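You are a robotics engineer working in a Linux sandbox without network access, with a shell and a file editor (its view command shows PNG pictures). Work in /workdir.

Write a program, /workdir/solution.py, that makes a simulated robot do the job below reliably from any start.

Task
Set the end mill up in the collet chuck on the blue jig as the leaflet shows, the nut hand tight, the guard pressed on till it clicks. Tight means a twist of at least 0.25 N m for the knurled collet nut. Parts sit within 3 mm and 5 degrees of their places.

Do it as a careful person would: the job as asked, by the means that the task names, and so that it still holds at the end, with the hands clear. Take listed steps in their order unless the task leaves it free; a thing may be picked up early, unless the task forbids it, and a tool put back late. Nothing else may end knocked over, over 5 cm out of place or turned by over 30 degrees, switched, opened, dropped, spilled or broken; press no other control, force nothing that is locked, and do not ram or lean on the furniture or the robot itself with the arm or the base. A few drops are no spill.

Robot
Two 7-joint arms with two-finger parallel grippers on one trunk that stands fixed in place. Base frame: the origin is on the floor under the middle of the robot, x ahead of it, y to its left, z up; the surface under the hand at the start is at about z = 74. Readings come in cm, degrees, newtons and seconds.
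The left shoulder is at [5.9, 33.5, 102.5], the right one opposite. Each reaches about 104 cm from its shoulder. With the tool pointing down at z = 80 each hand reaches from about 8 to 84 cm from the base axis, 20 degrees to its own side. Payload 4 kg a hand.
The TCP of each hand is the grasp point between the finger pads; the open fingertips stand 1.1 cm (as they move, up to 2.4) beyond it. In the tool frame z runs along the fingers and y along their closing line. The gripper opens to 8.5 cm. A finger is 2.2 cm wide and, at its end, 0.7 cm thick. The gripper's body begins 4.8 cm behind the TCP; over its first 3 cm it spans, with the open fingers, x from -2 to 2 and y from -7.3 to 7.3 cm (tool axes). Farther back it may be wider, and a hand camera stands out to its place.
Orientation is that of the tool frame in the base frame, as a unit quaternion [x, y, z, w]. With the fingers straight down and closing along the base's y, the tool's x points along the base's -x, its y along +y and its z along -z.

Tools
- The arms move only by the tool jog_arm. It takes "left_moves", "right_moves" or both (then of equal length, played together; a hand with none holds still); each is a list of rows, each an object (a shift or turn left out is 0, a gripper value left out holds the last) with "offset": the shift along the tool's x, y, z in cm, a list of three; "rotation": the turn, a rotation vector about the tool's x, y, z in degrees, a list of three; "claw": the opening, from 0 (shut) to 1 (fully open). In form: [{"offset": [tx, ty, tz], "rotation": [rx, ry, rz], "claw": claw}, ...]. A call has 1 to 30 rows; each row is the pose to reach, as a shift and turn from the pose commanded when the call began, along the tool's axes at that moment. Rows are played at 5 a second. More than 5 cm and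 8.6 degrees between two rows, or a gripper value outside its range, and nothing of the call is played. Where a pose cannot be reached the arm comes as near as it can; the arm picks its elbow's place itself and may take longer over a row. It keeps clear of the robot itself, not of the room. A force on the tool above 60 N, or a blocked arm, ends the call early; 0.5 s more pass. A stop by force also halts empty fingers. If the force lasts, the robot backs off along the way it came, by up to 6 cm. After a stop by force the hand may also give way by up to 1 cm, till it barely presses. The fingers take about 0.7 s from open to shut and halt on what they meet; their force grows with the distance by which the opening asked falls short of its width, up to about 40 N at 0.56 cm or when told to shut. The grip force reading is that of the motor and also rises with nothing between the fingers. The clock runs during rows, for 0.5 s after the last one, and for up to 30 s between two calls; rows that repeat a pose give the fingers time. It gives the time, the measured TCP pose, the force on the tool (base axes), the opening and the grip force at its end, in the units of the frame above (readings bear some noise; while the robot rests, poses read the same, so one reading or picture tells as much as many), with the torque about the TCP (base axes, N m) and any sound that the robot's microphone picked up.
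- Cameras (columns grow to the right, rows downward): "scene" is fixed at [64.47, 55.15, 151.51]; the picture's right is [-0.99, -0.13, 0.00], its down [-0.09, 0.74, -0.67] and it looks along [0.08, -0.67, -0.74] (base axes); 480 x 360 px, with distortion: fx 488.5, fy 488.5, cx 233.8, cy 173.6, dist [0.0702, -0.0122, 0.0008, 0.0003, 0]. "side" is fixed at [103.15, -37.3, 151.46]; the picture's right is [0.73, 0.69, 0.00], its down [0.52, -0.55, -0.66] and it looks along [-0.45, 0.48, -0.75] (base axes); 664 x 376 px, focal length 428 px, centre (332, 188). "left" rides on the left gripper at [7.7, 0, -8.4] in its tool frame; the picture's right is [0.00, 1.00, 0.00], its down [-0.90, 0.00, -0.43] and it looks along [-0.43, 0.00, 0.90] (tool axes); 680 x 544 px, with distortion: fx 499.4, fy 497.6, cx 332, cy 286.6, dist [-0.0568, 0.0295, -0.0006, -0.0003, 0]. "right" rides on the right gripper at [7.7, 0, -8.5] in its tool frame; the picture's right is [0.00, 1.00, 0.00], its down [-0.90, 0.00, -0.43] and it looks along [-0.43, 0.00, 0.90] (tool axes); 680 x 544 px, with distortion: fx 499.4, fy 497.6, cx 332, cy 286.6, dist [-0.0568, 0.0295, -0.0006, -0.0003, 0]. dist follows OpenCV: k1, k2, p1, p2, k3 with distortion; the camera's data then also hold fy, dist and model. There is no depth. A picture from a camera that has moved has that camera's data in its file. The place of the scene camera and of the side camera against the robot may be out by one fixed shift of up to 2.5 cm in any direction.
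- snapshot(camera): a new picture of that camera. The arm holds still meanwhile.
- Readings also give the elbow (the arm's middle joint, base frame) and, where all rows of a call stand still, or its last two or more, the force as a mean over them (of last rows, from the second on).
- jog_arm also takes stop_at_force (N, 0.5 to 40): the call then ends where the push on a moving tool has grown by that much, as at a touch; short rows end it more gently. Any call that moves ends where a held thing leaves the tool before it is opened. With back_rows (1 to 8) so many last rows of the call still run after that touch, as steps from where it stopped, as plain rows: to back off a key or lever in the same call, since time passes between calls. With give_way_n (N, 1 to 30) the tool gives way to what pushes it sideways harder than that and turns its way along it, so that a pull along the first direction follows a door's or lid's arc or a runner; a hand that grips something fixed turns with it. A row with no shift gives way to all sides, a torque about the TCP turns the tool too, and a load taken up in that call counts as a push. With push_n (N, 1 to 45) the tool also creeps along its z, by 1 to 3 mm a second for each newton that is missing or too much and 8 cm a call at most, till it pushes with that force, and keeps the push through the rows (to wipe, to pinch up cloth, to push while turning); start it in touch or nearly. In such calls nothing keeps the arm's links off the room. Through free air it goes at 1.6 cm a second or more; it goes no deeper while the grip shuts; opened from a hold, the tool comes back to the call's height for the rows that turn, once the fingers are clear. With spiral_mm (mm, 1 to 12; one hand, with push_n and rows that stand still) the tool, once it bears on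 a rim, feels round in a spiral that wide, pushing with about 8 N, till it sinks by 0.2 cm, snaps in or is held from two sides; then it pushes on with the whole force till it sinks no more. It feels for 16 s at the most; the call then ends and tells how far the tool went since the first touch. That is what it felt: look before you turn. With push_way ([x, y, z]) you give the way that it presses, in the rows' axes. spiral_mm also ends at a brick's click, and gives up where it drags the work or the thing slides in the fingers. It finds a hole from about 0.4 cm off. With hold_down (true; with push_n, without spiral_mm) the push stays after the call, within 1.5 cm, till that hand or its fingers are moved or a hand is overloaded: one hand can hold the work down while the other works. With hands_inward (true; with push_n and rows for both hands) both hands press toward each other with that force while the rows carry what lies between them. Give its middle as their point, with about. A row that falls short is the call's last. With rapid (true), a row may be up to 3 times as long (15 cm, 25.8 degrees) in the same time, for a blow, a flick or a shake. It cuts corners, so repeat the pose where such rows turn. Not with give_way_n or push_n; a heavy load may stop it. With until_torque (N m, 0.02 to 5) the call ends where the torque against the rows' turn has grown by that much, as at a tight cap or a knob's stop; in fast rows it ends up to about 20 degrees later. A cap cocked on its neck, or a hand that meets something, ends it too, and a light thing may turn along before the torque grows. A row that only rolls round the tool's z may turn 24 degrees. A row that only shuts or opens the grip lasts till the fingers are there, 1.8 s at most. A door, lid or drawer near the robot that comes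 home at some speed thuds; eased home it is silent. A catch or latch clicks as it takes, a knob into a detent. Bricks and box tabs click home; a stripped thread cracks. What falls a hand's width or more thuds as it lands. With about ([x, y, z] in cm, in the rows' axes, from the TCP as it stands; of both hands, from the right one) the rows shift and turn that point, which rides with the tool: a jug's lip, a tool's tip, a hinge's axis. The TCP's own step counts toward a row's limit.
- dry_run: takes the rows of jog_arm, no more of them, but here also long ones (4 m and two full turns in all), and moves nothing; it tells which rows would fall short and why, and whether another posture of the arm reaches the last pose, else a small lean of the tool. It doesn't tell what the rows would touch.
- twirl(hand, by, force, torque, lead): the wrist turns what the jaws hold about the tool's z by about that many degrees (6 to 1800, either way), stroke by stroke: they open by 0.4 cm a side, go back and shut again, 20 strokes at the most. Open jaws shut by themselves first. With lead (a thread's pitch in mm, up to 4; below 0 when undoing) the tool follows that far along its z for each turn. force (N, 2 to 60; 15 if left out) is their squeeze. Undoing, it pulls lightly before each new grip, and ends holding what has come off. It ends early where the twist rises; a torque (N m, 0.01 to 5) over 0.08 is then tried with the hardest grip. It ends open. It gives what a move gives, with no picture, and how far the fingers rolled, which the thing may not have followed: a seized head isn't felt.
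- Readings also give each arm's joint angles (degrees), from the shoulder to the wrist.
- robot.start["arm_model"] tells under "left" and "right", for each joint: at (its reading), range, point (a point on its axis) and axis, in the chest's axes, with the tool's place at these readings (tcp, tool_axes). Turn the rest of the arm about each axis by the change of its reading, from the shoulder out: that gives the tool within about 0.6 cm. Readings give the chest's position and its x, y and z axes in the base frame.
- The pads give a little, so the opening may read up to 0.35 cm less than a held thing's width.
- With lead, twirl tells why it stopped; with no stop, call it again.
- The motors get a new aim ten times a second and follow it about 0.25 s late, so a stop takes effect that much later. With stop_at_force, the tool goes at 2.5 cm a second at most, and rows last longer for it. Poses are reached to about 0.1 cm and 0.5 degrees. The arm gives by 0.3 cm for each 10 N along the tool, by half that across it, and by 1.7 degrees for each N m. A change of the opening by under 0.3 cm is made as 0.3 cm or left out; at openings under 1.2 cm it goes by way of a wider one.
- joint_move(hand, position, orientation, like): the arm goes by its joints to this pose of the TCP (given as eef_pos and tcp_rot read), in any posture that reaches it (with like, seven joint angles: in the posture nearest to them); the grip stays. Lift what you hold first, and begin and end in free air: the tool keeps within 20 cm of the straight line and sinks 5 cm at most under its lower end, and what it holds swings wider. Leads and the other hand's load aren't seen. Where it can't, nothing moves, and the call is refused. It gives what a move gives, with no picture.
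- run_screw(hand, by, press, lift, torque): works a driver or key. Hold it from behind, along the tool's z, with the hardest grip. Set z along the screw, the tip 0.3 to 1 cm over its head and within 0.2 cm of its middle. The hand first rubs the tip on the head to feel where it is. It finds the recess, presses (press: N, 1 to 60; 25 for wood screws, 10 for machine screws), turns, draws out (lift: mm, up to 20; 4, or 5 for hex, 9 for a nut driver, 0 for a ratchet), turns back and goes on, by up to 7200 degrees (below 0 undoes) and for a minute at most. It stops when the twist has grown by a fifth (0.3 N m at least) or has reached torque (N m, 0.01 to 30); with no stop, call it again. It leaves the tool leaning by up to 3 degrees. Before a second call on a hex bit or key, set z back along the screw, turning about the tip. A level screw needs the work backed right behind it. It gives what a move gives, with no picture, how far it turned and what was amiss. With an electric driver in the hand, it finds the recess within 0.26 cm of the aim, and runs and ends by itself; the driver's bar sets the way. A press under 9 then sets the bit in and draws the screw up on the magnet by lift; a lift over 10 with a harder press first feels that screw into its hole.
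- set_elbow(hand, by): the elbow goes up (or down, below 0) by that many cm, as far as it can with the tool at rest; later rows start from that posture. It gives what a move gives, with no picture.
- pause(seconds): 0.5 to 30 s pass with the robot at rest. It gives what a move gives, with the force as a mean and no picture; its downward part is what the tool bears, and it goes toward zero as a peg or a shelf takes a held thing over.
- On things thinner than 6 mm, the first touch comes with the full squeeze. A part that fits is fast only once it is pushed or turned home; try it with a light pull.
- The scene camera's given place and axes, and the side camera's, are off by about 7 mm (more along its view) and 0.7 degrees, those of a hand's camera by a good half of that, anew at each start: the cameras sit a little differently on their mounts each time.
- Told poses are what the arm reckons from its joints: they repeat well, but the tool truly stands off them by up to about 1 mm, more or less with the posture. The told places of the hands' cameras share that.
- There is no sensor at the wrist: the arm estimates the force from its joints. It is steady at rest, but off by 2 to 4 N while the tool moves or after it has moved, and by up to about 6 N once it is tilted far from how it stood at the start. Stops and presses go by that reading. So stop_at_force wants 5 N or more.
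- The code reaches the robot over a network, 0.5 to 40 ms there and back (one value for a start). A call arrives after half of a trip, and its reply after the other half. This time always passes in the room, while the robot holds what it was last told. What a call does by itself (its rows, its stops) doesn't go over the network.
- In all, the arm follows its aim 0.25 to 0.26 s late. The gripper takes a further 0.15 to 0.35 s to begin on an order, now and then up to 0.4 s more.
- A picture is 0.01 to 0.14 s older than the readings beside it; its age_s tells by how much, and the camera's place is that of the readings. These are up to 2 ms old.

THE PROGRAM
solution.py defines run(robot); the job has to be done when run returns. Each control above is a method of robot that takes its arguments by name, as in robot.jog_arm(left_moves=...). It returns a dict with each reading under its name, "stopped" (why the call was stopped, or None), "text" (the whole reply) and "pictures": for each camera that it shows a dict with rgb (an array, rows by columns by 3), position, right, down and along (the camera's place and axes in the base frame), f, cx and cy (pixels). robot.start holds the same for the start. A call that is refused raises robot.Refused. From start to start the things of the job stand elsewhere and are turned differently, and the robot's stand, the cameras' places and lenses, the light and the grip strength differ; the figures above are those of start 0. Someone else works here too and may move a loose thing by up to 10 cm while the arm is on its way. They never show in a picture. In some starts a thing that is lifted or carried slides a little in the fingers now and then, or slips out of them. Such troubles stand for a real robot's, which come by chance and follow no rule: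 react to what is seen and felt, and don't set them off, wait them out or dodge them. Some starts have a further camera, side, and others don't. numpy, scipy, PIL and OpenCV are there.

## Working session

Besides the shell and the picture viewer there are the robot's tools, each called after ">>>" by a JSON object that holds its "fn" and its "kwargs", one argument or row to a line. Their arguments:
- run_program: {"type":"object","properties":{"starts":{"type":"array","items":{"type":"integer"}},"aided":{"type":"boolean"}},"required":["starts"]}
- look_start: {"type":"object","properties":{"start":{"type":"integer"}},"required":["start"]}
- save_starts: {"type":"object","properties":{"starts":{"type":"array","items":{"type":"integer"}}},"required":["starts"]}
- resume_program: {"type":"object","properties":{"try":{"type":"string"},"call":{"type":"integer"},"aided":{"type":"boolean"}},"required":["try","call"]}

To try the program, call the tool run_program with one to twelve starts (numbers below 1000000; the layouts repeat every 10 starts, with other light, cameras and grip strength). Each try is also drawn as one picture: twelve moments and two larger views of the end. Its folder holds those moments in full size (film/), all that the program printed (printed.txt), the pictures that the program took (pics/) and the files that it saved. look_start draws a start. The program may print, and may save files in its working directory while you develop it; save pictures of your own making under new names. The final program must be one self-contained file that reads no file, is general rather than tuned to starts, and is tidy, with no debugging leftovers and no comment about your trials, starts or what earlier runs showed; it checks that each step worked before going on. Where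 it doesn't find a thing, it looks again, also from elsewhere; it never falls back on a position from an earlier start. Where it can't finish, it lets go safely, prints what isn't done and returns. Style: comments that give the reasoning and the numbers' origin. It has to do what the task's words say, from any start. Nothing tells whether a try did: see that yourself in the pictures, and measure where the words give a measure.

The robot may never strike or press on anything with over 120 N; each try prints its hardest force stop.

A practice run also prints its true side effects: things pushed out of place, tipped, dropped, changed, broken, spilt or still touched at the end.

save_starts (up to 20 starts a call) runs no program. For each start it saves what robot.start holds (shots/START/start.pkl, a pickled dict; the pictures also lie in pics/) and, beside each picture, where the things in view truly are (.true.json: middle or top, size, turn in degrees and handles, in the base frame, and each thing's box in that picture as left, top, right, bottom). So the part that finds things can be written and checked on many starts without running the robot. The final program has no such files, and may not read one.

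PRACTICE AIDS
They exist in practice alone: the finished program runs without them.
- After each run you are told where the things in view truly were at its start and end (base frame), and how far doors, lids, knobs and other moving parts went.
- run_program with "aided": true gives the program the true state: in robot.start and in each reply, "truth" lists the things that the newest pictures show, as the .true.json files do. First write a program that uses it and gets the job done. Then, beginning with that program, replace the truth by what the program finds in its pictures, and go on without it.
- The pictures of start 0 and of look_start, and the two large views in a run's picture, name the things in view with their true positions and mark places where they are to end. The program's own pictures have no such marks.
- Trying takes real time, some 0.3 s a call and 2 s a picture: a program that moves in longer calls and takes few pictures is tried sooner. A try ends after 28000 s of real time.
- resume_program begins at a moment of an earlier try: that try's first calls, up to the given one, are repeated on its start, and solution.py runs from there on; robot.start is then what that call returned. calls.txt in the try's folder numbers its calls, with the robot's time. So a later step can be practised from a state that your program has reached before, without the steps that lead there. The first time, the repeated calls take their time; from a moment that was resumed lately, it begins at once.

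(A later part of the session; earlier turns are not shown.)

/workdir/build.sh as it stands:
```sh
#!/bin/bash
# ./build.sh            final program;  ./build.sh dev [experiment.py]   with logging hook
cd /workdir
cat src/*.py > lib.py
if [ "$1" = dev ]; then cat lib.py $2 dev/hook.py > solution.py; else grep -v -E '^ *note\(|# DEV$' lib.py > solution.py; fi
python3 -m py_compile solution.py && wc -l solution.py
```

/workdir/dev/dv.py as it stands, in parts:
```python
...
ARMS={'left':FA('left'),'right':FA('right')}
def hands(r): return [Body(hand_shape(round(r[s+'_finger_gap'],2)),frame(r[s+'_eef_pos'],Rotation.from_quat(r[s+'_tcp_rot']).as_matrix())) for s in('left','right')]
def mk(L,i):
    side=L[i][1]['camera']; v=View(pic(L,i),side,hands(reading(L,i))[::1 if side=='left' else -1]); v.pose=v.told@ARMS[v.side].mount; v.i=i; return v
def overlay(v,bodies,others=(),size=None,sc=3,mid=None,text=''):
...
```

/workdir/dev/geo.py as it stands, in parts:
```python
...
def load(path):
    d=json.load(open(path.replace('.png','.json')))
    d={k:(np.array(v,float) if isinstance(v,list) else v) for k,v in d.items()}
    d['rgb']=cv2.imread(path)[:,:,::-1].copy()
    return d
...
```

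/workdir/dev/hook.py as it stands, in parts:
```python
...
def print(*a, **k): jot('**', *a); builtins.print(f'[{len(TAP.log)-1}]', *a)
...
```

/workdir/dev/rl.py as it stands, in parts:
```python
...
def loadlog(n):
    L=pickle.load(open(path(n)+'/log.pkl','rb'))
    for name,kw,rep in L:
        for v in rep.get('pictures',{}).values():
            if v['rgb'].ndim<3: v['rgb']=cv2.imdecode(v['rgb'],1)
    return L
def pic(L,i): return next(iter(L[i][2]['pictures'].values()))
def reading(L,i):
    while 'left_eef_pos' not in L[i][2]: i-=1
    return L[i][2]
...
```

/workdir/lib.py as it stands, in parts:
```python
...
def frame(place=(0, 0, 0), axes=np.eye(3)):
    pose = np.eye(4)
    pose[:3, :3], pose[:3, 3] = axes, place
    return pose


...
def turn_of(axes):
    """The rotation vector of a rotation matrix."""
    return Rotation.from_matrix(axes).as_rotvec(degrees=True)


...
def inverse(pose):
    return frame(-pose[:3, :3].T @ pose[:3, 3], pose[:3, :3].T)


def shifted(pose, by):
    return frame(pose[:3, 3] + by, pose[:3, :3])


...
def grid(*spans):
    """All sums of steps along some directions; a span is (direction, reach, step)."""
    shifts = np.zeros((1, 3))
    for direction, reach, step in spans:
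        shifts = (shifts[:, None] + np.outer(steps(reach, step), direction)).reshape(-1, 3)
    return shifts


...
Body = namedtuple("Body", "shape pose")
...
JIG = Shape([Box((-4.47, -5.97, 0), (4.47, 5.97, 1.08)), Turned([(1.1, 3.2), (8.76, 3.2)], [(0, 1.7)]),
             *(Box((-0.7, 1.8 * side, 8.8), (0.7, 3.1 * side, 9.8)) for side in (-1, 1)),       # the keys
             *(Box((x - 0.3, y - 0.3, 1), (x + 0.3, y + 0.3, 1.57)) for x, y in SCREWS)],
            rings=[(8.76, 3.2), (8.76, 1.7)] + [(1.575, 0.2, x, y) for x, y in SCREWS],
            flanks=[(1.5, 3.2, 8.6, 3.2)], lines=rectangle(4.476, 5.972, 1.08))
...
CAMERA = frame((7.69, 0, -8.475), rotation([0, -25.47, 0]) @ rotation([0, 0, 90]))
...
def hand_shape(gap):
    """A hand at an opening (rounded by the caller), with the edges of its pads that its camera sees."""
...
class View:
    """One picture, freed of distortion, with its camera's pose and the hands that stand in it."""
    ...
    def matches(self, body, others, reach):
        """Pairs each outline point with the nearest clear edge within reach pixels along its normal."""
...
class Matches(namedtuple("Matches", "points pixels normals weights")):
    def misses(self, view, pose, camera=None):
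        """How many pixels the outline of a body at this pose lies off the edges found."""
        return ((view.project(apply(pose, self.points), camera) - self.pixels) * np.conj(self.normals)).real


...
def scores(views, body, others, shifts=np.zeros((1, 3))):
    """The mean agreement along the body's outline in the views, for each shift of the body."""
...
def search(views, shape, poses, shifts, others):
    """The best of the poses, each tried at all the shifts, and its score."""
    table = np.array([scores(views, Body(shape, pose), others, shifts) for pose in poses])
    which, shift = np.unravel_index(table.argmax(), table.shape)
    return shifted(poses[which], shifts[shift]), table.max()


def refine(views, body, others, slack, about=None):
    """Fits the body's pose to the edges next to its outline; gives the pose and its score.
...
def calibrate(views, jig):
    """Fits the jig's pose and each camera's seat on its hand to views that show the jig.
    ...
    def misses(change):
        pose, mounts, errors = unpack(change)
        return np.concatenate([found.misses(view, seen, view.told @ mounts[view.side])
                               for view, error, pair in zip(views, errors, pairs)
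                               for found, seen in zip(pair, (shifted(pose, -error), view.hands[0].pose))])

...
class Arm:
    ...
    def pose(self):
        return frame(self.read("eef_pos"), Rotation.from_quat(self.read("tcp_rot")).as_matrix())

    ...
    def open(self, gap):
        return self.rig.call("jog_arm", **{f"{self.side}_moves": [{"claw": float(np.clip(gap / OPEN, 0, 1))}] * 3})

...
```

```bash
cd /workdir && ./build.sh >/dev/null; grep -h "calibrated" runs/0[234][0-9]_*/notes.txt | cut -c1-200 | sed 's/axis \[[^]]*\]//' | tail -75; cat > /tmp/c1.py <<'E'
from dv import *
L=loadlog('runs/041_start165')
idx=[i for i in range(1,37) if L[i][0]=='snapshot'][-8:]
print(idx)
for a in ARMS.values(): a.mount=np.eye(4)
V=[mk(L,i) for i in idx]; jig,m=calibrate(V,frame((73.3,2.2,74)))
print(jig[:3,3],{k:v[:3,3] for k,v in m.items()})
ims=[]
for v in V:
    h=Body(v.hands[0].shape,shifted(v.hands[0].pose,v.pose[:3,3]-(v.told@m[v.side])[:3,3]))
    print(v.side,scores([v],h,[]), v.hands[0].shape is hand_shape(8.51), reading(L,v.i)[v.side+'_finger_gap'])
    v.hands[0]=h
    ims.append(overlay(v,[h],size=680,sc=0.9,mid=340+340j)[:, :])
cv2.imwrite('/tmp/a.png',np.vstack([np.hstack(ims[i:i+4]) for i in (0,4)])[...,::-1])
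E
./py /tmp/c1.py
```

```text
[36 91s] calibrated [0.8  0.79 0.85 0.82 0.82 0.81 0.87 0.86] @[72.93  2.01 73.95] yaw -180.0  [ 0.36  0.27  0.06  0.07 -0.65 -0.23] [ 0.28  0.09  0.45  0.25  0.19 -0.04]
[35 95s] calibrated [0.87 0.85 0.87 0.86 0.85 0.83 0.88 0.84] @[73.03  1.95 73.95] yaw -0.1  [-0.25 -0.25  0.32  0.22  0.49 -0.54] [-0.07 -0.15 -0.02 -0.02  0.06  0.19]
[36 97s] calibrated [0.86 0.84 0.89 0.87 0.81 0.79 0.86 0.84] @[73.    2.01 73.91] yaw -0.1  [ 0.41  0.12 -0.12 -0.24  0.15  0.17] [ 0.32 -0.04  0.39  0.39 -0.15 -0.  ]
[38 97s] calibrated [0.86 0.85 0.88 0.87 0.86 0.85 0.89 0.85] @[73.    1.96 73.94] yaw 180.0  [ 0.4   0.37  0.04  0.52  0.1  -0.17] [-0.11  0.22 -1.    0.39  0.12 -0.22]
[36 90s] calibrated [0.86 0.84 0.88 0.87 0.84 0.82 0.85 0.86] @[73.03  1.99 73.98] yaw -0.0  [-0.04  0.49  0.06  0.02 -0.06  0.19] [ 0.07 -0.15 -0.63  0.41 -0.17  0.09]
[36 89s] calibrated [0.84 0.83 0.86 0.86 0.85 0.84 0.89 0.85] @[73.02  2.01 74.02] yaw -180.0  [ 0.12 -0.24  0.2  -0.04  0.08  0.15] [-0.11  0.04  0.01  0.18  0.17 -0.01]
[36 95s] calibrated [0.83 0.81 0.86 0.83 0.86 0.82 0.87 0.84] @[73.05  2.06 73.97] yaw -180.0  [-0.26 -0.02  0.57 -0.02  0.3   0.02] [-0.19 -0.12 -0.29 -0.02  0.04 -0.14]
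[35 103s] calibrated [0.88 0.85 0.89 0.87 0.85 0.84 0.87 0.84] @[72.98  2.   74.03] yaw -179.9  [ 0.27 -0.04  0.01 -0.    0.07  0.  ] [-0.07  0.49 -0.07  0.32 -0.18 -0.16]
[35 104s] calibrated [0.8  0.8  0.82 0.81 0.85 0.84 0.89 0.87] @[73.    2.02 73.93] yaw -0.1  [ 0.01 -0.24 -0.45  0.23  0.16  0.22] [-0.24  0.04 -0.5   0.39 -0.51  0.2 ]
[34 97s] calibrated [0.81 0.81 0.84 0.83 0.79 0.8  0.86 0.84] @[73.04  2.04 73.89] yaw 0.0  [ 0.08  0.09 -0.72 -0.07  0.4  -0.28] [-0.46 -0.03  0.77  0.3  -0.34  0.45]
[34 78s] calibrated [0.85 0.84 0.88 0.86 0.79 0.79 0.84 0.81] @[72.98  2.   73.88] yaw -179.9  [ 0.06  0.22  0.36  0.2   0.14 -0.05] [ 0.03  0.15 -0.85  0.27 -0.12  0.17]
[34 94s] calibrated [0.87 0.84 0.88 0.87 0.86 0.83 0.89 0.88] @[73.04  2.03 73.94] yaw 179.8  [ 0.23  0.06  0.5   0.27  0.05 -0.03] [ 0.05  0.14 -0.39  0.02 -0.03 -0.09]
[34 80s] calibrated [0.82 0.81 0.85 0.81 0.85 0.84 0.88 0.85] @[73.04  1.93 73.92] yaw 180.0  [ 0.17 -0.09  0.29  0.57 -0.07  0.42] [ 0.11  0.05 -0.64  0.3   0.13 -0.23]
[34 93s] calibrated [0.83 0.8  0.86 0.81 0.87 0.84 0.88 0.86] @[72.93  1.96 73.98] yaw -0.0  [ 0.03  0.13 -0.3   0.1  -0.07  0.28] [ 0.03 -0.24  0.92  0.26  0.23  0.05]
[34 86s] calibrated [0.86 0.84 0.89 0.86 0.79 0.8  0.85 0.79] @[73.08  1.92 73.95] yaw -180.0  [ 0.1   0.12  0.39  0.48  0.08 -0.29] [ 0.12  0.28  0.3   0.22 -0.34 -0.21]
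[34 83s] calibrated [0.85 0.82 0.87 0.86 0.81 0.81 0.87 0.85] @[73.07  1.93 73.94] yaw -0.1  [ 0.05  0.49 -0.09 -0.   -0.37 -0.27] [-0.3  -0.18  0.1   0.37 -0.14 -0.33]
[34 94s] calibrated [0.86 0.85 0.88 0.85 0.8  0.81 0.86 0.84] @[73.05  2.11 73.83] yaw 179.9  [ 0.53  0.23  0.27  0.56 -0.22 -0.03] [-0.56  0.38 -0.17  0.2   0.23 -0.27]
[34 99s] calibrated [0.81 0.81 0.86 0.84 0.85 0.82 0.88 0.86] @[73.04  2.02 73.98] yaw -0.0  [-0.31  0.1  -0.23  0.11 -0.58  0.02] [ 0.13  0.39 -0.18  0.01 -0.19 -0.05]
[34 91s] calibrated [0.86 0.83 0.88 0.87 0.82 0.8  0.86 0.84] @[73.06  1.99 73.93] yaw -0.1  [-0.01  0.25  0.27  0.26  0.31  0.19] [ 0.13 -0.19 -0.32  0.37  0.11  0.56]
[34 62s] calibrated [0.76 0.76 0.81 0.79 0.84 0.82 0.87 0.85] @[72.97  1.99 73.93] yaw -0.1  [-0.4   0.38 -0.73 -0.33 -0.27 -0.61] [-0.15  0.   -0.15  0.92  0.13  0.07]
[34 58s] calibrated [0.86 0.85 0.86 0.85 0.85 0.83 0.88 0.85] @[72.98  2.02 73.91] yaw 179.9  [-0.01 -0.18  0.13  0.23 -0.08  0.01] [ 0.19 -0.11 -0.88  0.36 -0.22  0.29]
[34 63s] calibrated [0.8  0.78 0.84 0.8  0.83 0.81 0.87 0.84] @[73.    2.07 73.92] yaw 180.0  [ 0.02  0.14  0.1  -0.08 -0.14  0.01] [-0.28  0.16 -0.44  0.02  0.05  0.  ]
[34 143s] calibrated [0.82 0.8  0.85 0.8  0.82 0.82 0.87 0.86] @[73.06  2.   73.92] yaw -0.2  [ 0.12  0.1   0.08 -0.14  0.37 -0.36] [-0.62  0.13 -0.09  0.46  0.25 -0.27]
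[34 145s] calibrated [0.84 0.82 0.86 0.85 0.82 0.82 0.88 0.86] @[72.97  1.93 73.94] yaw -0.1  [ 0.19 -0.03  0.57 -0.19 -0.02 -0.56] [-0.09  0.37 -0.29  0.28  0.15  0.04]
[34 110s] calibrated [0.85 0.83 0.88 0.88 0.79 0.79 0.86 0.81] @[73.03  2.02 74.  ] yaw -0.0  [ 0.26  0.33  0.62 -0.13 -0.12  0.22] [-0.07 -0.31  0.36  0.09  0.14 -0.24]
[36 111s] calibrated [0.82 0.8  0.84 0.76 0.85 0.82 0.88 0.86] @[72.97  2.03 73.9 ] yaw -0.0  [ 0.44 -0.03 -0.44  0.24 -0.26 -0.16] [-0.22  0.1   0.03  0.43  0.52  0.06]
[34 103s] calibrated [0.86 0.85 0.88 0.85 0.76 0.79 0.83 0.8 ] @[73.04  1.97 73.95] yaw 179.8  [-0.04 -0.17  0.39  0.02 -0.3  -0.06] [ 0.35  0.48  0.58  0.22  0.2  -0.05]
[34 111s] calibrated [0.79 0.79 0.83 0.78 0.86 0.83 0.88 0.84] @[73.02  1.93 73.96] yaw 179.9  [-0.24 -0.1  -0.39  0.3  -0.23  0.11] [ 0.36  0.09 -0.03  0.02  0.06 -0.16]
[34 140s] calibrated [0.8  0.79 0.85 0.81 0.85 0.82 0.87 0.86] @[73.03  2.01 73.94] yaw 0.0  [ 0.13  0.33  0.44  0.09 -0.04 -0.05] [ 0.22 -0.2   0.13  0.42  0.04  0.43]
[36 104s] calibrated [0.83 0.81 0.84 0.83 0.81 0.8  0.87 0.85] @[72.96  1.98 73.92] yaw 180.0  [-0.05 -0.33 -0.3  -0.27  0.23  0.06] [ 0.3   0.22  0.14  0.22 -0.32 -0.  ]
[34 101s] calibrated [0.86 0.83 0.88 0.87 0.83 0.84 0.88 0.85] @[73.    1.95 73.96] yaw 180.0  [ 0.43  0.15 -0.24 -0.22 -0.16 -0.47] [-0.33  0.16 -0.51  0.19 -0.06 -0.03]
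[34 140s] calibrated [0.85 0.83 0.87 0.87 0.83 0.82 0.88 0.86] @[73.04  1.94 73.89] yaw 179.9  [-0.09  0.23 -0.72  0.46  0.2   0.  ] [0.46 0.23 0.21 0.09 0.18 0.15]
[34 99s] calibrated [0.78 0.78 0.82 0.79 0.87 0.84 0.9  0.87] @[73.07  1.96 73.94] yaw 179.8  [-0.25  0.2  -0.13  0.35  0.29 -0.06] [ 0.23  0.15  0.78  0.21  0.18 -0.04]
[35 110s] calibrated [0.83 0.81 0.85 0.83 0.87 0.84 0.9  0.86] @[72.94  1.92 73.94] yaw 179.8  [-0.27  0.26 -0.2  -0.04 -0.15 -0.12] [ 0.16 -0.18  0.03  0.13  0.13 -0.15]
[36 130s] calibrated [0.83 0.8  0.85 0.83 0.82 0.82 0.86 0.86] @[72.97  1.98 73.94] yaw 180.0  [-0.05 -0.33 -0.3  -0.27  0.22  0.06] [ 0.29  0.22  0.14  0.24 -0.3  -0.01]
[34 118s] calibrated [0.76 0.78 0.82 0.79 0.87 0.85 0.9  0.88] @[73.07  1.99 73.91] yaw 179.8  [-0.27  0.21 -0.13  0.38  0.33 -0.1 ] [ 0.23  0.14  0.78  0.13  0.14 -0.02]
[34 133s] calibrated [0.8  0.82 0.83 0.81 0.87 0.84 0.9  0.84] @[72.99  2.06 73.89] yaw 179.9  [ 0.08 -0.22 -0.9   0.57 -0.13  0.04] [0.42 0.57 0.08 0.27 0.59 0.43]
[35 134s] calibrated [0.84 0.82 0.86 0.84 0.85 0.83 0.88 0.86] @[72.99  1.98 73.86] yaw 180.0  [ 0.02 -0.15  0.14  0.04  0.05  0.09] [-0.08  0.29 -0.89  0.21  0.11  0.21]
[34 141s] calibrated [0.84 0.83 0.88 0.85 0.86 0.84 0.88 0.85] @[73.08  2.02 73.91] yaw 0.1  [-0.13  0.53  0.08 -0.26  0.06 -0.04] [-0.17  0.25  0.13 -0.42 -0.21  0.05]
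[34 131s] calibrated [0.85 0.85 0.88 0.87 0.86 0.85 0.89 0.86] @[73.06  1.96 73.85] yaw 179.8  [-0.15 -0.08  0.09  0.31 -0.01 -0.06] [-0.51  0.42  0.2  -0.19  0.03 -0.17]
[34 128s] calibrated [0.87 0.84 0.88 0.87 0.81 0.8  0.87 0.85] @[72.99  1.91 74.05] yaw 179.8  [-0.03  0.37  0.08 -0.13 -0.11 -0.43] [ 0.03  0.1   0.07  0.06 -0.07  0.04]
[34 120s] calibrated [0.85 0.84 0.88 0.86 0.81 0.8  0.86 0.82] @[73.03  2.08 73.89] yaw 0.0  [ 0.23 -0.41 -0.54  0.12 -0.22 -0.16] [-0.03  0.21  0.87 -0.   -0.17  0.21]
[34 142s] calibrated [0.82 0.81 0.85 0.8  0.82 0.8  0.86 0.83] @[72.91  2.01 73.87] yaw 179.9  [-0.45  0.17 -0.48  0.4  -0.13 -0.05] [-0.57  0.05 -0.48  0.35 -0.24  0.18]
[34 140s] calibrated [0.85 0.83 0.85 0.86 0.82 0.82 0.88 0.86] @[72.97  1.99 73.87] yaw 179.9  [-0.08 -0.31 -0.05  0.35 -0.42  0.3 ] [-0.04 -0.28  0.99  0.56 -0.34 -0.06]
[37 150s] calibrated [0.85 0.81 0.87 0.83 0.84 0.81 0.88 0.86] @[73.04  1.97 73.86] yaw 179.9  [ 0.35  0.27 -0.51  0.01 -0.15  0.14] [ 0.07  0.54  0.2  -0.25 -0.03  0.09]
[34 148s] calibrated [0.86 0.84 0.89 0.87 0.86 0.85 0.89 0.86] @[73.    1.98 74.  ] yaw -0.1  [-0.21  0.54  0.18 -0.05 -0.01  0.06] [-0.38  0.41  0.5   0.1  -0.21 -0.48]
[34 137s] calibrated [0.84 0.83 0.87 0.86 0.85 0.83 0.88 0.84] @[73.03  1.97 73.94] yaw 180.0  [ 0.1   0.16 -0.58 -0.05  0.32  0.09] [-0.31  0.25  0.23 -0.02 -0.57  0.47]
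[34 129s] calibrated [0.87 0.85 0.87 0.87 0.86 0.83 0.88 0.87] @[73.02  1.97 73.91] yaw 180.0  [-0.27  0.09  0.09  0.45 -0.11 -0.21] [-0.13  0.56  0.29  0.2   0.49 -0.02]
[34 132s] calibrated [0.83 0.83 0.86 0.81 0.86 0.84 0.88 0.85] @[73.05  1.98 73.92] yaw 180.0  [-0.21  0.1  -0.72  0.31  0.09  0.43] [-0.11  0.1   0.46  0.01 -0.35 -0.32]
[34 156s] calibrated [0.86 0.85 0.88 0.87 0.87 0.84 0.88 0.86] @[73.01  2.08 73.84] yaw 180.0  [-0.47 -0.1   0.37 -0.55  0.32  0.13] [ 0.13  0.22 -0.99  0.46  0.37  0.54]
[34 147s] calibrated [0.85 0.83 0.87 0.87 0.85 0.82 0.86 0.85] @[73.    1.93 73.94] yaw -179.9  [-0.06 -0.26  0.36  0.45  0.38 -0.13] [ 0.25 -0.2  -0.14  0.21 -0.19 -0.22]
[34 111s] calibrated [0.87 0.84 0.88 0.87 0.85 0.82 0.89 0.85] @[73.01  2.04 73.91] yaw -0.0  [-0.12  0.23 -0.9   0.19  0.15  0.3 ] [-0.01 -0.08  0.33 -0.06 -0.01 -0.01]
[34 129s] calibrated [0.86 0.84 0.87 0.85 0.84 0.82 0.88 0.84] @[73.    2.08 73.96] yaw 179.8  [ 0.08 -0.06 -0.12  0.25 -0.17  0.27] [-0.34  0.07 -0.23  0.13  0.02  0.12]
[34 124s] calibrated [0.81 0.78 0.85 0.84 0.84 0.83 0.9  0.86] @[72.99  2.01 74.01] yaw -0.1  [ 0.12  0.21  0.68 -0.04 -0.26 -0.47] [-0.01 -0.21  0.39 -0.06  0.01  0.15]
[36 125s] calibrated [0.83 0.83 0.86 0.82 0.81 0.83 0.88 0.85] @[73.08  2.04 73.89] yaw -180.0  [-0.05  0.23 -0.37 -0.45  0.25 -0.23] [ 0.02  0.56 -0.72  0.25 -0.23  0.21]
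[36 51s] calibrated [0.83 0.82 0.86 0.84 0.83 0.79 0.86 0.78] @[73.17  2.14 73.58] yaw 179.9  [-0.01  0.15 -0.59  0.43  0.02 -0.12] [-0.02  0.01 -1.03  0.77  0.18  0.27]
[9, 14, 18, 21, 25, 29, 33, 36]
[73.17  2.14 73.58] {'left': array([-0.01,  0.15, -0.59]), 'right': array([-0.02,  0.01, -1.03])}
left [0.92] False 8.53
left [0.89] False 8.53
left [0.89] False 8.53
left [0.89] False 8.53
right [0.93] False 8.53
right [0.92] False 8.53
right [0.9] False 8.53
right [0.92] False 8.53
```

View /tmp/a.png

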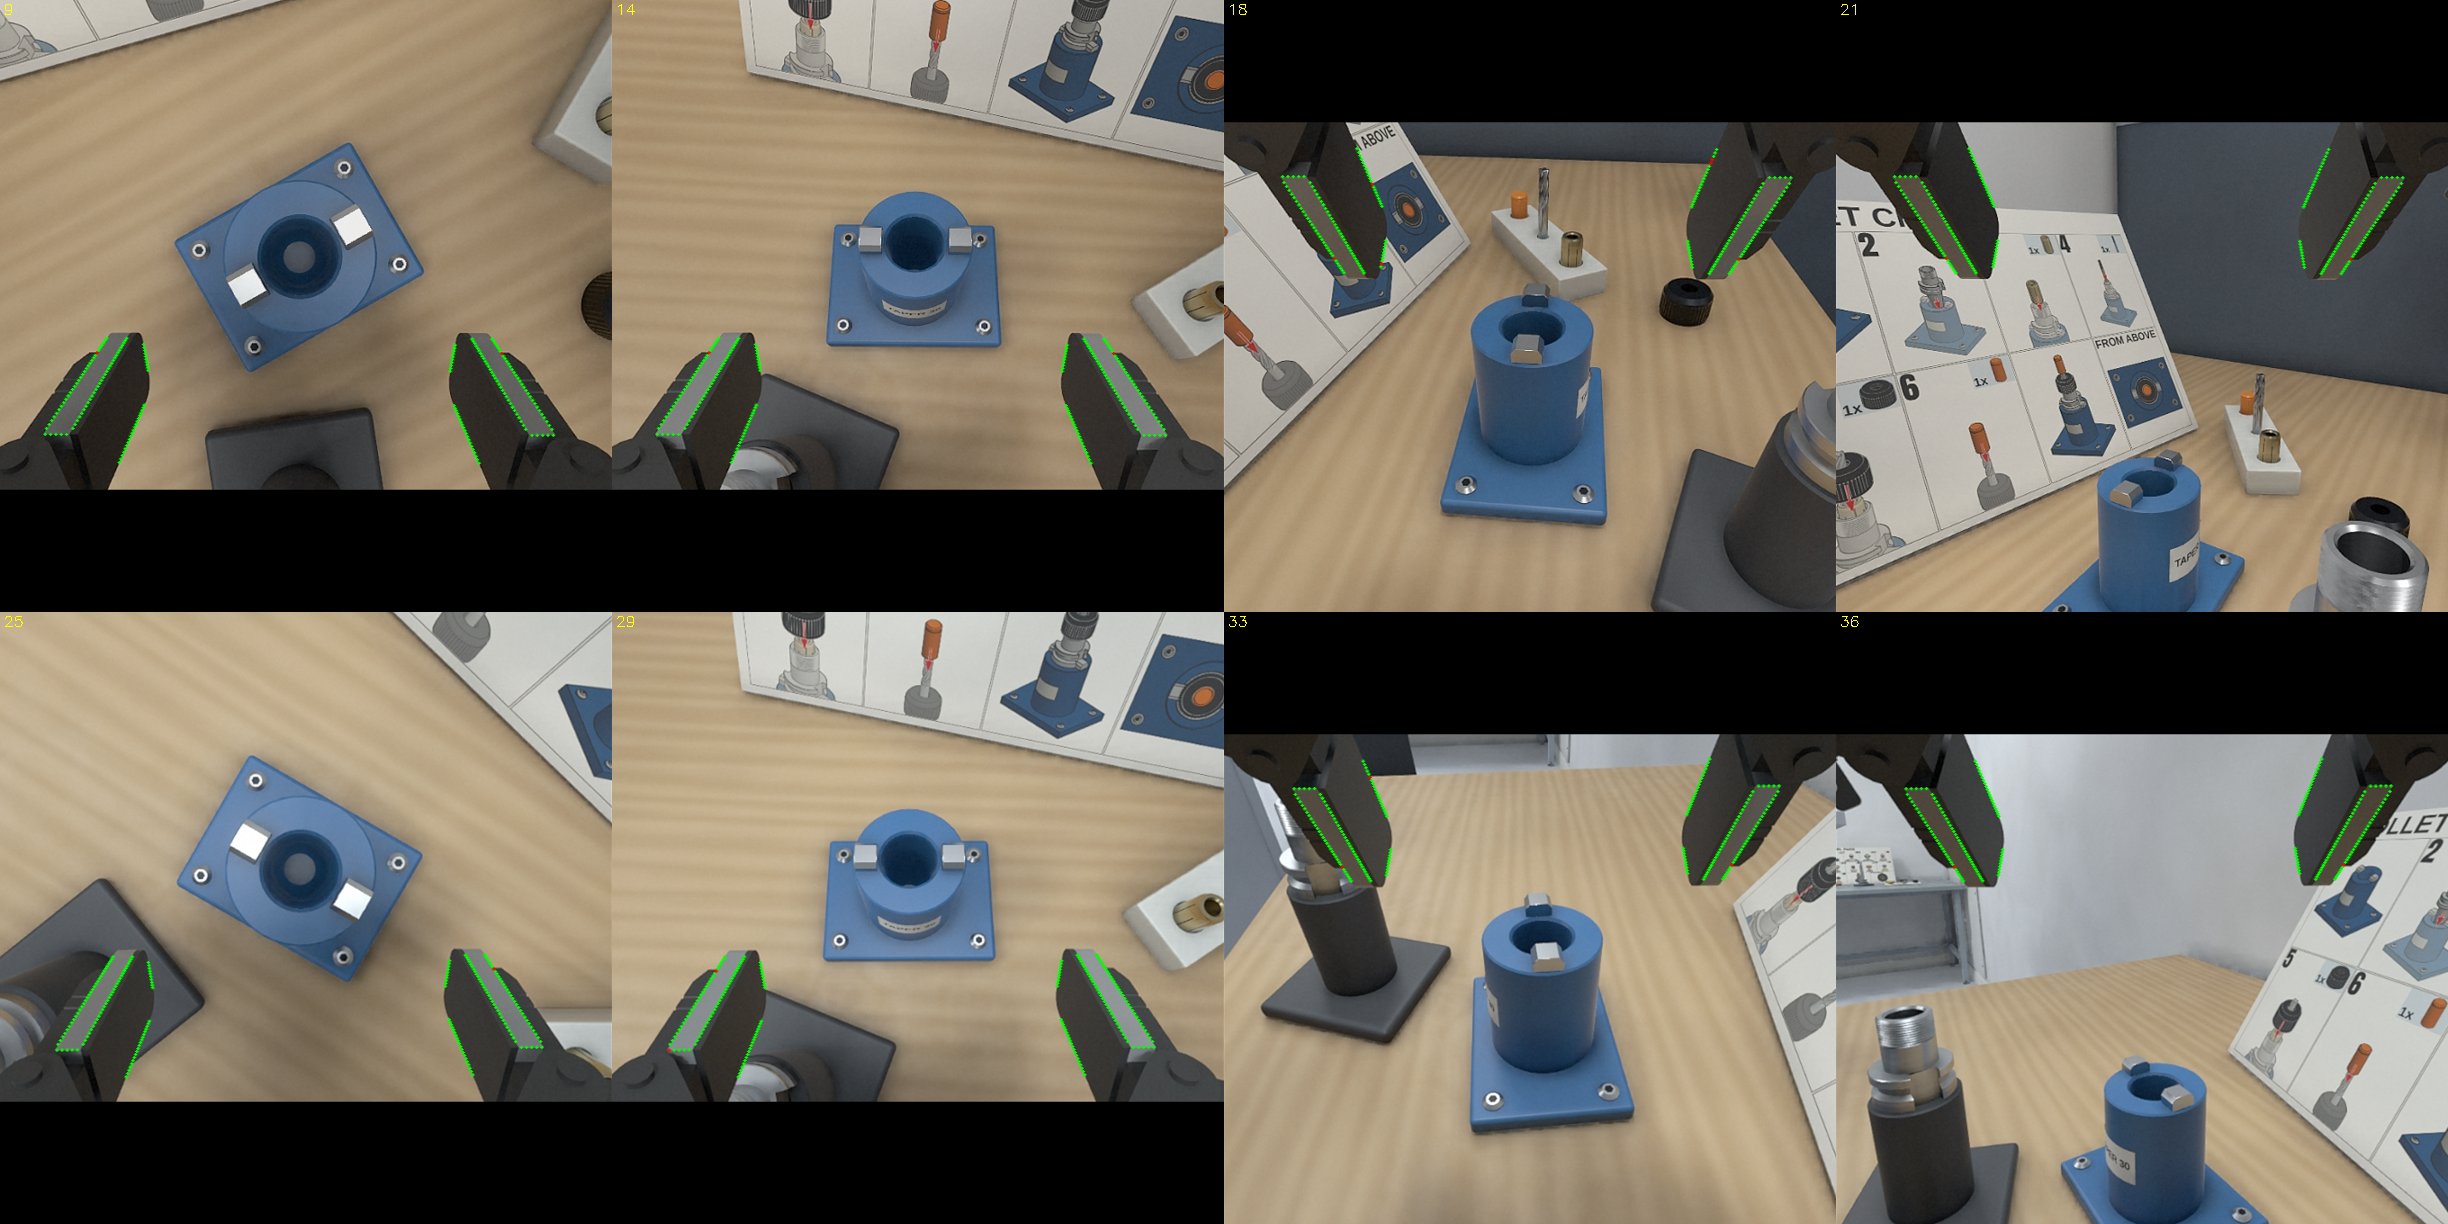

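```bash
cd /workdir && cat > /tmp/c2.py <<'E'
from dv import *
L=loadlog('runs/041_start165')
idx=[i for i in range(1,37) if L[i][0]=='snapshot'][-8:]
for a in ARMS.values(): a.mount=np.eye(4)
V=[mk(L,i) for i in idx]; jig,m=calibrate(V,frame((73.3,2.2,74)))
print(jig[:3,3],{k:v[:3,3] for k,v in m.items()})
ims=[]
for v in V:
    err=v.pose[:3,3]-(v.told@m[v.side])[:3,3]
    f=v.matches(Body(JIG,jig),[],3); mi=f.misses(v,jig)
    p,s=refine([v],Body(JIG,jig),[],[1,1,1,.01,.01,.01])
    print(v.i,v.side,'err',err,'rms',np.sqrt(np.average(np.minimum(mi**2,4),weights=f.weights)).round(2),'free',p[:3,3]-err,round(s,2), pic(L,v.i).get('age_s'))
    ims.append(overlay(v,[Body(JIG,jig)]))
cv2.imwrite('/tmp/a.png',np.vstack([np.hstack([im[:478,:478] for im in ims[i:i+4]]) for i in (0,4)])[...,::-1])
E
./py /tmp/c2.py
```

```text
[73.17  2.14 73.58] {'left': array([-0.01,  0.15, -0.59]), 'right': array([-0.02,  0.01, -1.03])}
9 left err [ 0.11  0.09 -0.12] rms 0.9 free [73.05  2.04 73.75] 0.83 0.025
14 left err [-0.08  0.19 -0.03] rms 0.93 free [73.25  1.95 73.58] 0.82 0.033
18 left err [ 0.15  0.17 -0.3 ] rms 0.72 free [73.01  1.98 73.9 ] 0.86 0.018
21 left err [ 0.19  0.17 -0.15] rms 0.82 free [72.94  2.03 73.79] 0.84 0.029
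25 right err [-0.02 -0.01  0.46] rms 0.88 free [73.19  2.14 73.02] 0.84 0.05
29 right err [-0.2   0.03  0.19] rms 1.25 free [73.47  2.08 73.04] 0.83 0.027
33 right err [ 0.02 -0.45  0.14] rms 1.04 free [73.15  2.76 73.22] 0.88 0.038
36 right err [-0.17 -0.2  -0.18] rms 1.4 free [73.65  2.86 73.42] 0.84 0.044
```

View /tmp/a.png

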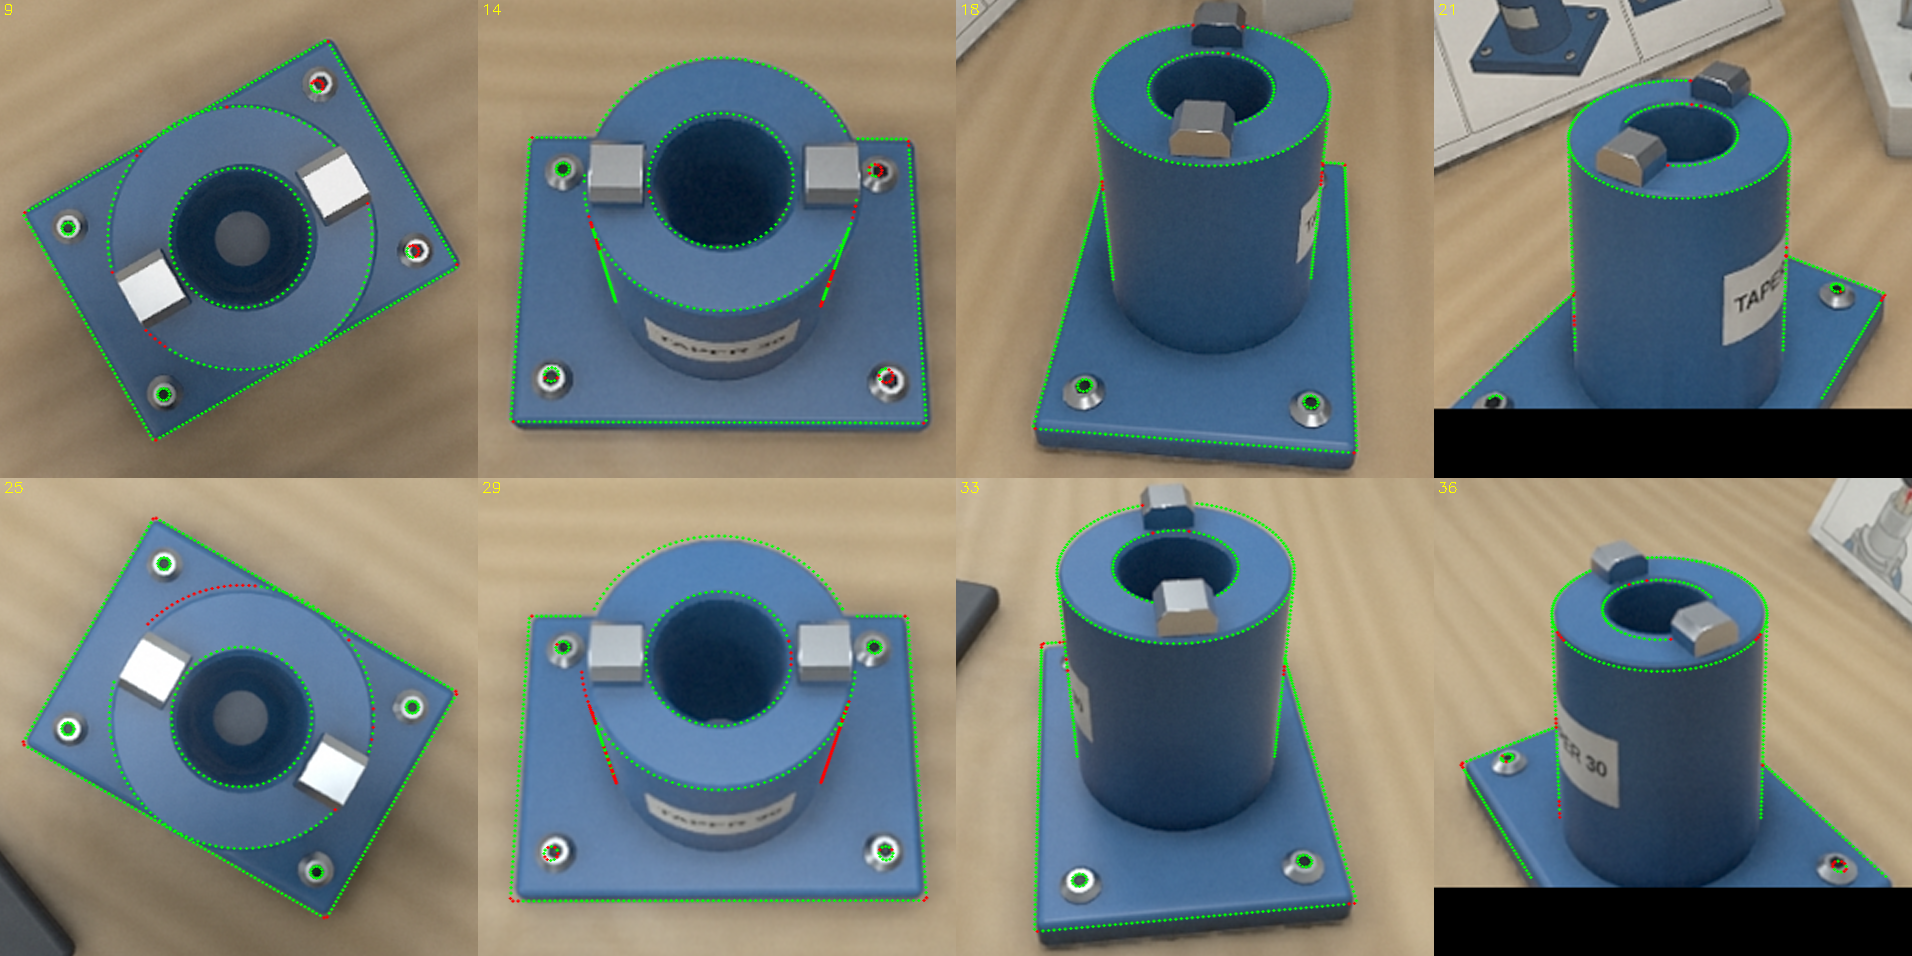

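```bash
cd /workdir && cat > /tmp/c3.py <<'E'
from dv import *
L=loadlog('runs/041_start165')
idx=[i for i in range(1,37) if L[i][0]=='snapshot'][-8:]
for i in (idx[0],idx[4]): print({k:v for k,v in pic(L,i).items() if k!='rgb'}, pic(L,i)['rgb'].shape)
for a in ARMS.values(): a.mount=np.eye(4)
V=[mk(L,i) for i in idx]
v=V[4]; right,down,along=v.pose[:3,:3].T
for d in np.arange(-0.5,3.01,0.125):
    out=[]
    for v in V[3],V[4],V[7]:
        right,down,along=v.pose[:3,:3].T
        p,s=search([v],v.hands[0].shape,[shifted(v.hands[0].pose,d*along)],grid((right,.8,.025),(down,.8,.025)),[])
        out.append((round(s,2),((p[:3,3]-v.hands[0].pose[:3,3])@v.pose[:3,:3]).round(2)[:2]))
    print(d,out)
E
./py /tmp/c3.py
```

```text
{'position': array([ 72.99,   2.02, 100.8 ]), 'right': array([-0.5 , -0.87,  0.  ]), 'down': array([-0.87,  0.5 ,  0.  ]), 'along': array([-0.,  0., -1.]), 'f': 499.4, 'cx': 332.0, 'cy': 286.6, 'fy': 497.6, 'dist': array([-0.06,  0.03, -0.  , -0.  ,  0.  ]), 'model': 'radial', 'age_s': 0.025} (544, 680, 3)
{'position': array([73.05,  2.18, 99.76]), 'right': array([ 0.5 , -0.86,  0.  ]), 'down': array([-0.86, -0.5 ,  0.01]), 'along': array([-0.01, -0.01, -1.  ]), 'f': 499.4, 'cx': 332.0, 'cy': 286.6, 'fy': 497.6, 'dist': array([-0.06,  0.03, -0.  , -0.  ,  0.  ]), 'model': 'radial', 'age_s': 0.05} (544, 680, 3)
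-0.5 [(np.float64(0.53), array([-0.  ,  0.42])), (np.float64(0.37), array([0.03, 0.8 ])), (np.float64(0.37), array([0.45, 0.1 ]))]
-0.375 [(np.float64(0.55), array([0.  , 0.38])), (np.float64(0.42), array([0.03, 0.75])), (np.float64(0.42), array([0.02, 0.75]))]
-0.25 [(np.float64(0.59), array([-0. ,  0.3])), (np.float64(0.44), array([0.  , 0.72])), (np.float64(0.44), array([0.02, 0.7 ]))]
-0.125 [(np.float64(0.64), array([0.  , 0.25])), (np.float64(0.5), array([0.03, 0.62])), (np.float64(0.48), array([-0.  ,  0.67]))]
0.0 [(np.float64(0.65), array([-0. ,  0.2])), (np.float64(0.53), array([0.03, 0.57])), (np.float64(0.53), array([0.03, 0.57]))]
0.125 [(np.float64(0.67), array([0.  , 0.13])), (np.float64(0.57), array([0.03, 0.5 ])), (np.float64(0.57), array([0.03, 0.52]))]
0.25 [(np.float64(0.58), array([-0.03,  0.12])), (np.float64(0.57), array([0.03, 0.45])), (np.float64(0.58), array([0.02, 0.45]))]
0.375 [(np.float64(0.65), array([-0.03,  0.03])), (np.float64(0.59), array([0.  , 0.42])), (np.float64(0.61), array([0.03, 0.4 ]))]
0.5 [(np.float64(0.8), array([-0.  , -0.05])), (np.float64(0.6), array([-0. ,  0.4])), (np.float64(0.62), array([0.  , 0.33]))]
0.625 [(np.float64(0.8), array([ 0.  , -0.08])), (np.float64(0.62), array([0. , 0.3])), (np.float64(0.64), array([0.  , 0.35]))]
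0.75 [(np.float64(0.6), array([-0.03, -0.13])), (np.float64(0.66), array([0.03, 0.2 ])), (np.float64(0.73), array([0.05, 0.22]))]
0.875 [(np.float64(0.55), array([-0.03, -0.18])), (np.float64(0.84), array([0.  , 0.15])), (np.float64(0.88), array([0.  , 0.17]))]
1.0 [(np.float64(0.5), array([-0.02, -0.25])), (np.float64(0.86), array([0.  , 0.12])), (np.float64(0.88), array([-0.  ,  0.13]))]
1.125 [(np.float64(0.48), array([-0.02, -0.3 ])), (np.float64(0.76), array([-0.  ,  0.13])), (np.float64(0.83), array([-0.  ,  0.13]))]
1.25 [(np.float64(0.46), array([0.23, 0.05])), (np.float64(0.63), array([-0.  ,  0.05])), (np.float64(0.65), array([0.05, 0.05]))]
1.375 [(np.float64(0.45), array([0.25, 0.03])), (np.float64(0.57), array([-0.,  0.])), (np.float64(0.54), array([-0.  ,  0.03]))]
1.5 [(np.float64(0.41), array([0.28, 0.23])), (np.float64(0.54), array([-0. , -0.1])), (np.float64(0.5), array([ 0.03, -0.1 ]))]
1.625 [(np.float64(0.36), array([0.33, 0.08])), (np.float64(0.51), array([0.22, 0.28])), (np.float64(0.48), array([0.23, 0.27]))]
1.75 [(np.float64(0.4), array([0.42, 0.1 ])), (np.float64(0.54), array([0.28, 0.22])), (np.float64(0.49), array([-0.27,  0.22]))]
1.875 [(np.float64(0.27), array([0.47, 0.15])), (np.float64(0.32), array([0.32, 0.38])), (np.float64(0.28), array([-0.27,  0.55]))]
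2.0 [(np.float64(0.0), array([-0.8, -0.8])), (np.float64(0.0), array([-0.8, -0.8])), (np.float64(0.0), array([-0.8, -0.8]))]
2.125 [(np.float64(0.0), array([-0.8, -0.8])), (np.float64(0.0), array([-0.8, -0.8])), (np.float64(0.0), array([-0.8, -0.8]))]
2.25 [(np.float64(0.0), array([-0.8, -0.8])), (np.float64(0.0), array([-0.8, -0.8])), (np.float64(0.0), array([-0.8, -0.8]))]
2.375 [(np.float64(0.0), array([-0.8, -0.8])), (np.float64(0.0), array([-0.8, -0.8])), (np.float64(0.0), array([-0.8, -0.8]))]
2.5 [(np.float64(0.0), array([-0.8, -0.8])), (np.float64(0.0), array([-0.8, -0.8])), (np.float64(0.0), array([-0.8, -0.8]))]
2.625 [(np.float64(0.0), array([-0.8, -0.8])), (np.float64(0.0), array([-0.8, -0.8])), (np.float64(0.0), array([-0.8, -0.8]))]
2.75 [(np.float64(0.0), array([-0.8, -0.8])), (np.float64(0.0), array([-0.8, -0.8])), (np.float64(0.0), array([-0.8, -0.8]))]
2.875 [(np.float64(0.0), array([-0.8, -0.8])), (np.float64(0.0), array([-0.8, -0.8])), (np.float64(0.0), array([-0.8, -0.8]))]
3.0 [(np.float64(0.0), array([-0.8, -0.8])), (np.float64(0.0), array([-0.8, -0.8])), (np.float64(0.0), array([-0.8, -0.8]))]
```

```bash
cd /workdir && cat > /tmp/c4.py <<'E'
from dv import *
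import glob,json
L=loadlog('runs/041_start165')
for i in [i for i in range(1,60) if L[i][0]=='snapshot']:
    v=mk(L,i); h=hands(reading(L,i))[v.side=='right'].pose; d=inverse(h@CAMERA)@v.told
    print(i,v.side,d[:3,3],turn_of(d[:3,:3]))
for s in range(20):
    st=pickle.load(open(f'shots/{s}/start.pkl','rb')); o=[]
    for k,side in enumerate(('left','right')):
        v=View(st['pictures'][side],side,hands(st)); d=inverse(hands(st)[k].pose@CAMERA)@v.told; o+=[d[:3,3],turn_of(d[:3,:3])]
    print(s,*o)
E
./py /tmp/c4.py
```

```text
2 left [ 0.02 -0.01  0.  ] [-0.03  0.09  0.01]
6 right [ 0.07 -0.03  1.06] [-0.04  0.08 -0.02]
9 left [-0.01 -0.05 -0.02] [-0.04  0.17  0.06]
14 left [ 0.   -0.03  0.02] [-0.06  0.08 -0.04]
18 left [0.02 0.01 0.06] [-0.11 -0.09 -0.06]
21 left [0.01 0.02 0.03] [ 0.02 -0.03 -0.06]
25 right [ 0.09 -0.01  1.04] [-0.02  0.07 -0.01]
29 right [ 0.04 -0.05  1.1 ] [-0.05  0.17 -0.07]
33 right [-0.05 -0.01  1.07] [ 0.06  0.04 -0.02]
36 right [-0.06  0.03  1.09] [ 0.07 -0.11 -0.01]
39 left [ 0.05 -0.01  0.  ] [-0.03  0.14  0.08]
43 left [-0.02 -0.05  0.  ] [-0.    0.01  0.02]
52 left [-0.01 -0.02  0.01] [ 0.1   0.04 -0.  ]
53 right [-0.03  0.03  1.06] [ 0.09  0.03 -0.1 ]
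0 [-0.03 -0.02 -0.03] [-0.01  0.05 -0.01] [-0.02 -0.03 -0.02] [ 0.08  0.09 -0.1 ]
1 [ 0.01 -0.01 -0.02] [ 0.1   0.01 -0.02] [ 0.06 -0.05 -0.03] [0.07 0.02 0.02]
2 [-0.01  0.   -0.03] [-0.1  -0.03 -0.01] [-0.03 -0.03  0.  ] [-0.16  0.    0.02]
3 [ 0.02  0.01 -0.  ] [ 0.08 -0.02  0.07] [-0.03  0.04  0.06] [ 0.11  0.04 -0.01]
4 [-0.06  0.01 -0.03] [-0.01  0.05 -0.08] [-0.02 -0.05  0.05] [-0.08  0.04  0.03]
5 [-0.02  0.07  0.02] [-0.04  0.04 -0.  ] [-0.05  0.04  0.03] [-0.12  0.02  0.02]
6 [0.01 0.01 0.  ] [ 0.01  0.   -0.07] [ 0.04 -0.    0.  ] [-0.03 -0.03  0.01]
7 [ 0.02  0.01 -0.  ] [-0.1  0.  -0.1] [ 0.07  0.02 -0.  ] [-0.11 -0.    0.02]
8 [-0.04  0.03  0.01] [ 0.03 -0.03  0.06] [-0.07 -0.03 -0.03] [-0.01 -0.05  0.1 ]
9 [-0.02 -0.01  0.01] [-0.07 -0.01 -0.03] [-0.01  0.01 -0.02] [ 0.01 -0.02 -0.06]
10 [-0.06 -0.01 -0.01] [ 0.02  0.07 -0.02] [ 0.   -0.07 -0.03] [-0.02  0.03  0.06]
11 [ 0.04  0.01 -0.01] [-0.08  0.04 -0.  ] [ 0.05 -0.01 -0.01] [-0.08  0.08 -0.1 ]
12 [-0.05 -0.01 -0.02] [-0.12  0.02 -0.14] [-0.04 -0.02 -0.03] [-0.11  0.02 -0.09]
13 [0.05 0.03 0.01] [-0.01 -0.04  0.06] [ 0.09  0.07 -0.01] [-0.01 -0.03  0.03]
14 [0.   0.04 0.04] [-0.01 -0.09  0.03] [-0.06  0.05  0.01] [-0.06 -0.08  0.03]
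15 [ 0.01 -0.01  0.  ] [ 0.06 -0.04  0.04] [ 0.02 -0.02 -0.02] [ 0.07 -0.    0.01]
16 [-0.02  0.03  0.01] [-0.05 -0.03 -0.02] [-0.06  0.02 -0.  ] [ 0.03 -0.07 -0.02]
17 [-0.02  0.   -0.  ] [-0.03 -0.03  0.03] [-0.06  0.01  0.02] [ 0.01 -0.05  0.  ]
18 [ 0.02 -0.    0.01] [-0.01  0.    0.04] [0.06 0.04 0.01] [-0.02 -0.02  0.11]
19 [ 0.    0.01 -0.02] [-0.07 -0.02  0.05] [ 0.07  0.02 -0.  ] [ 0.03 -0.11 -0.02]
```

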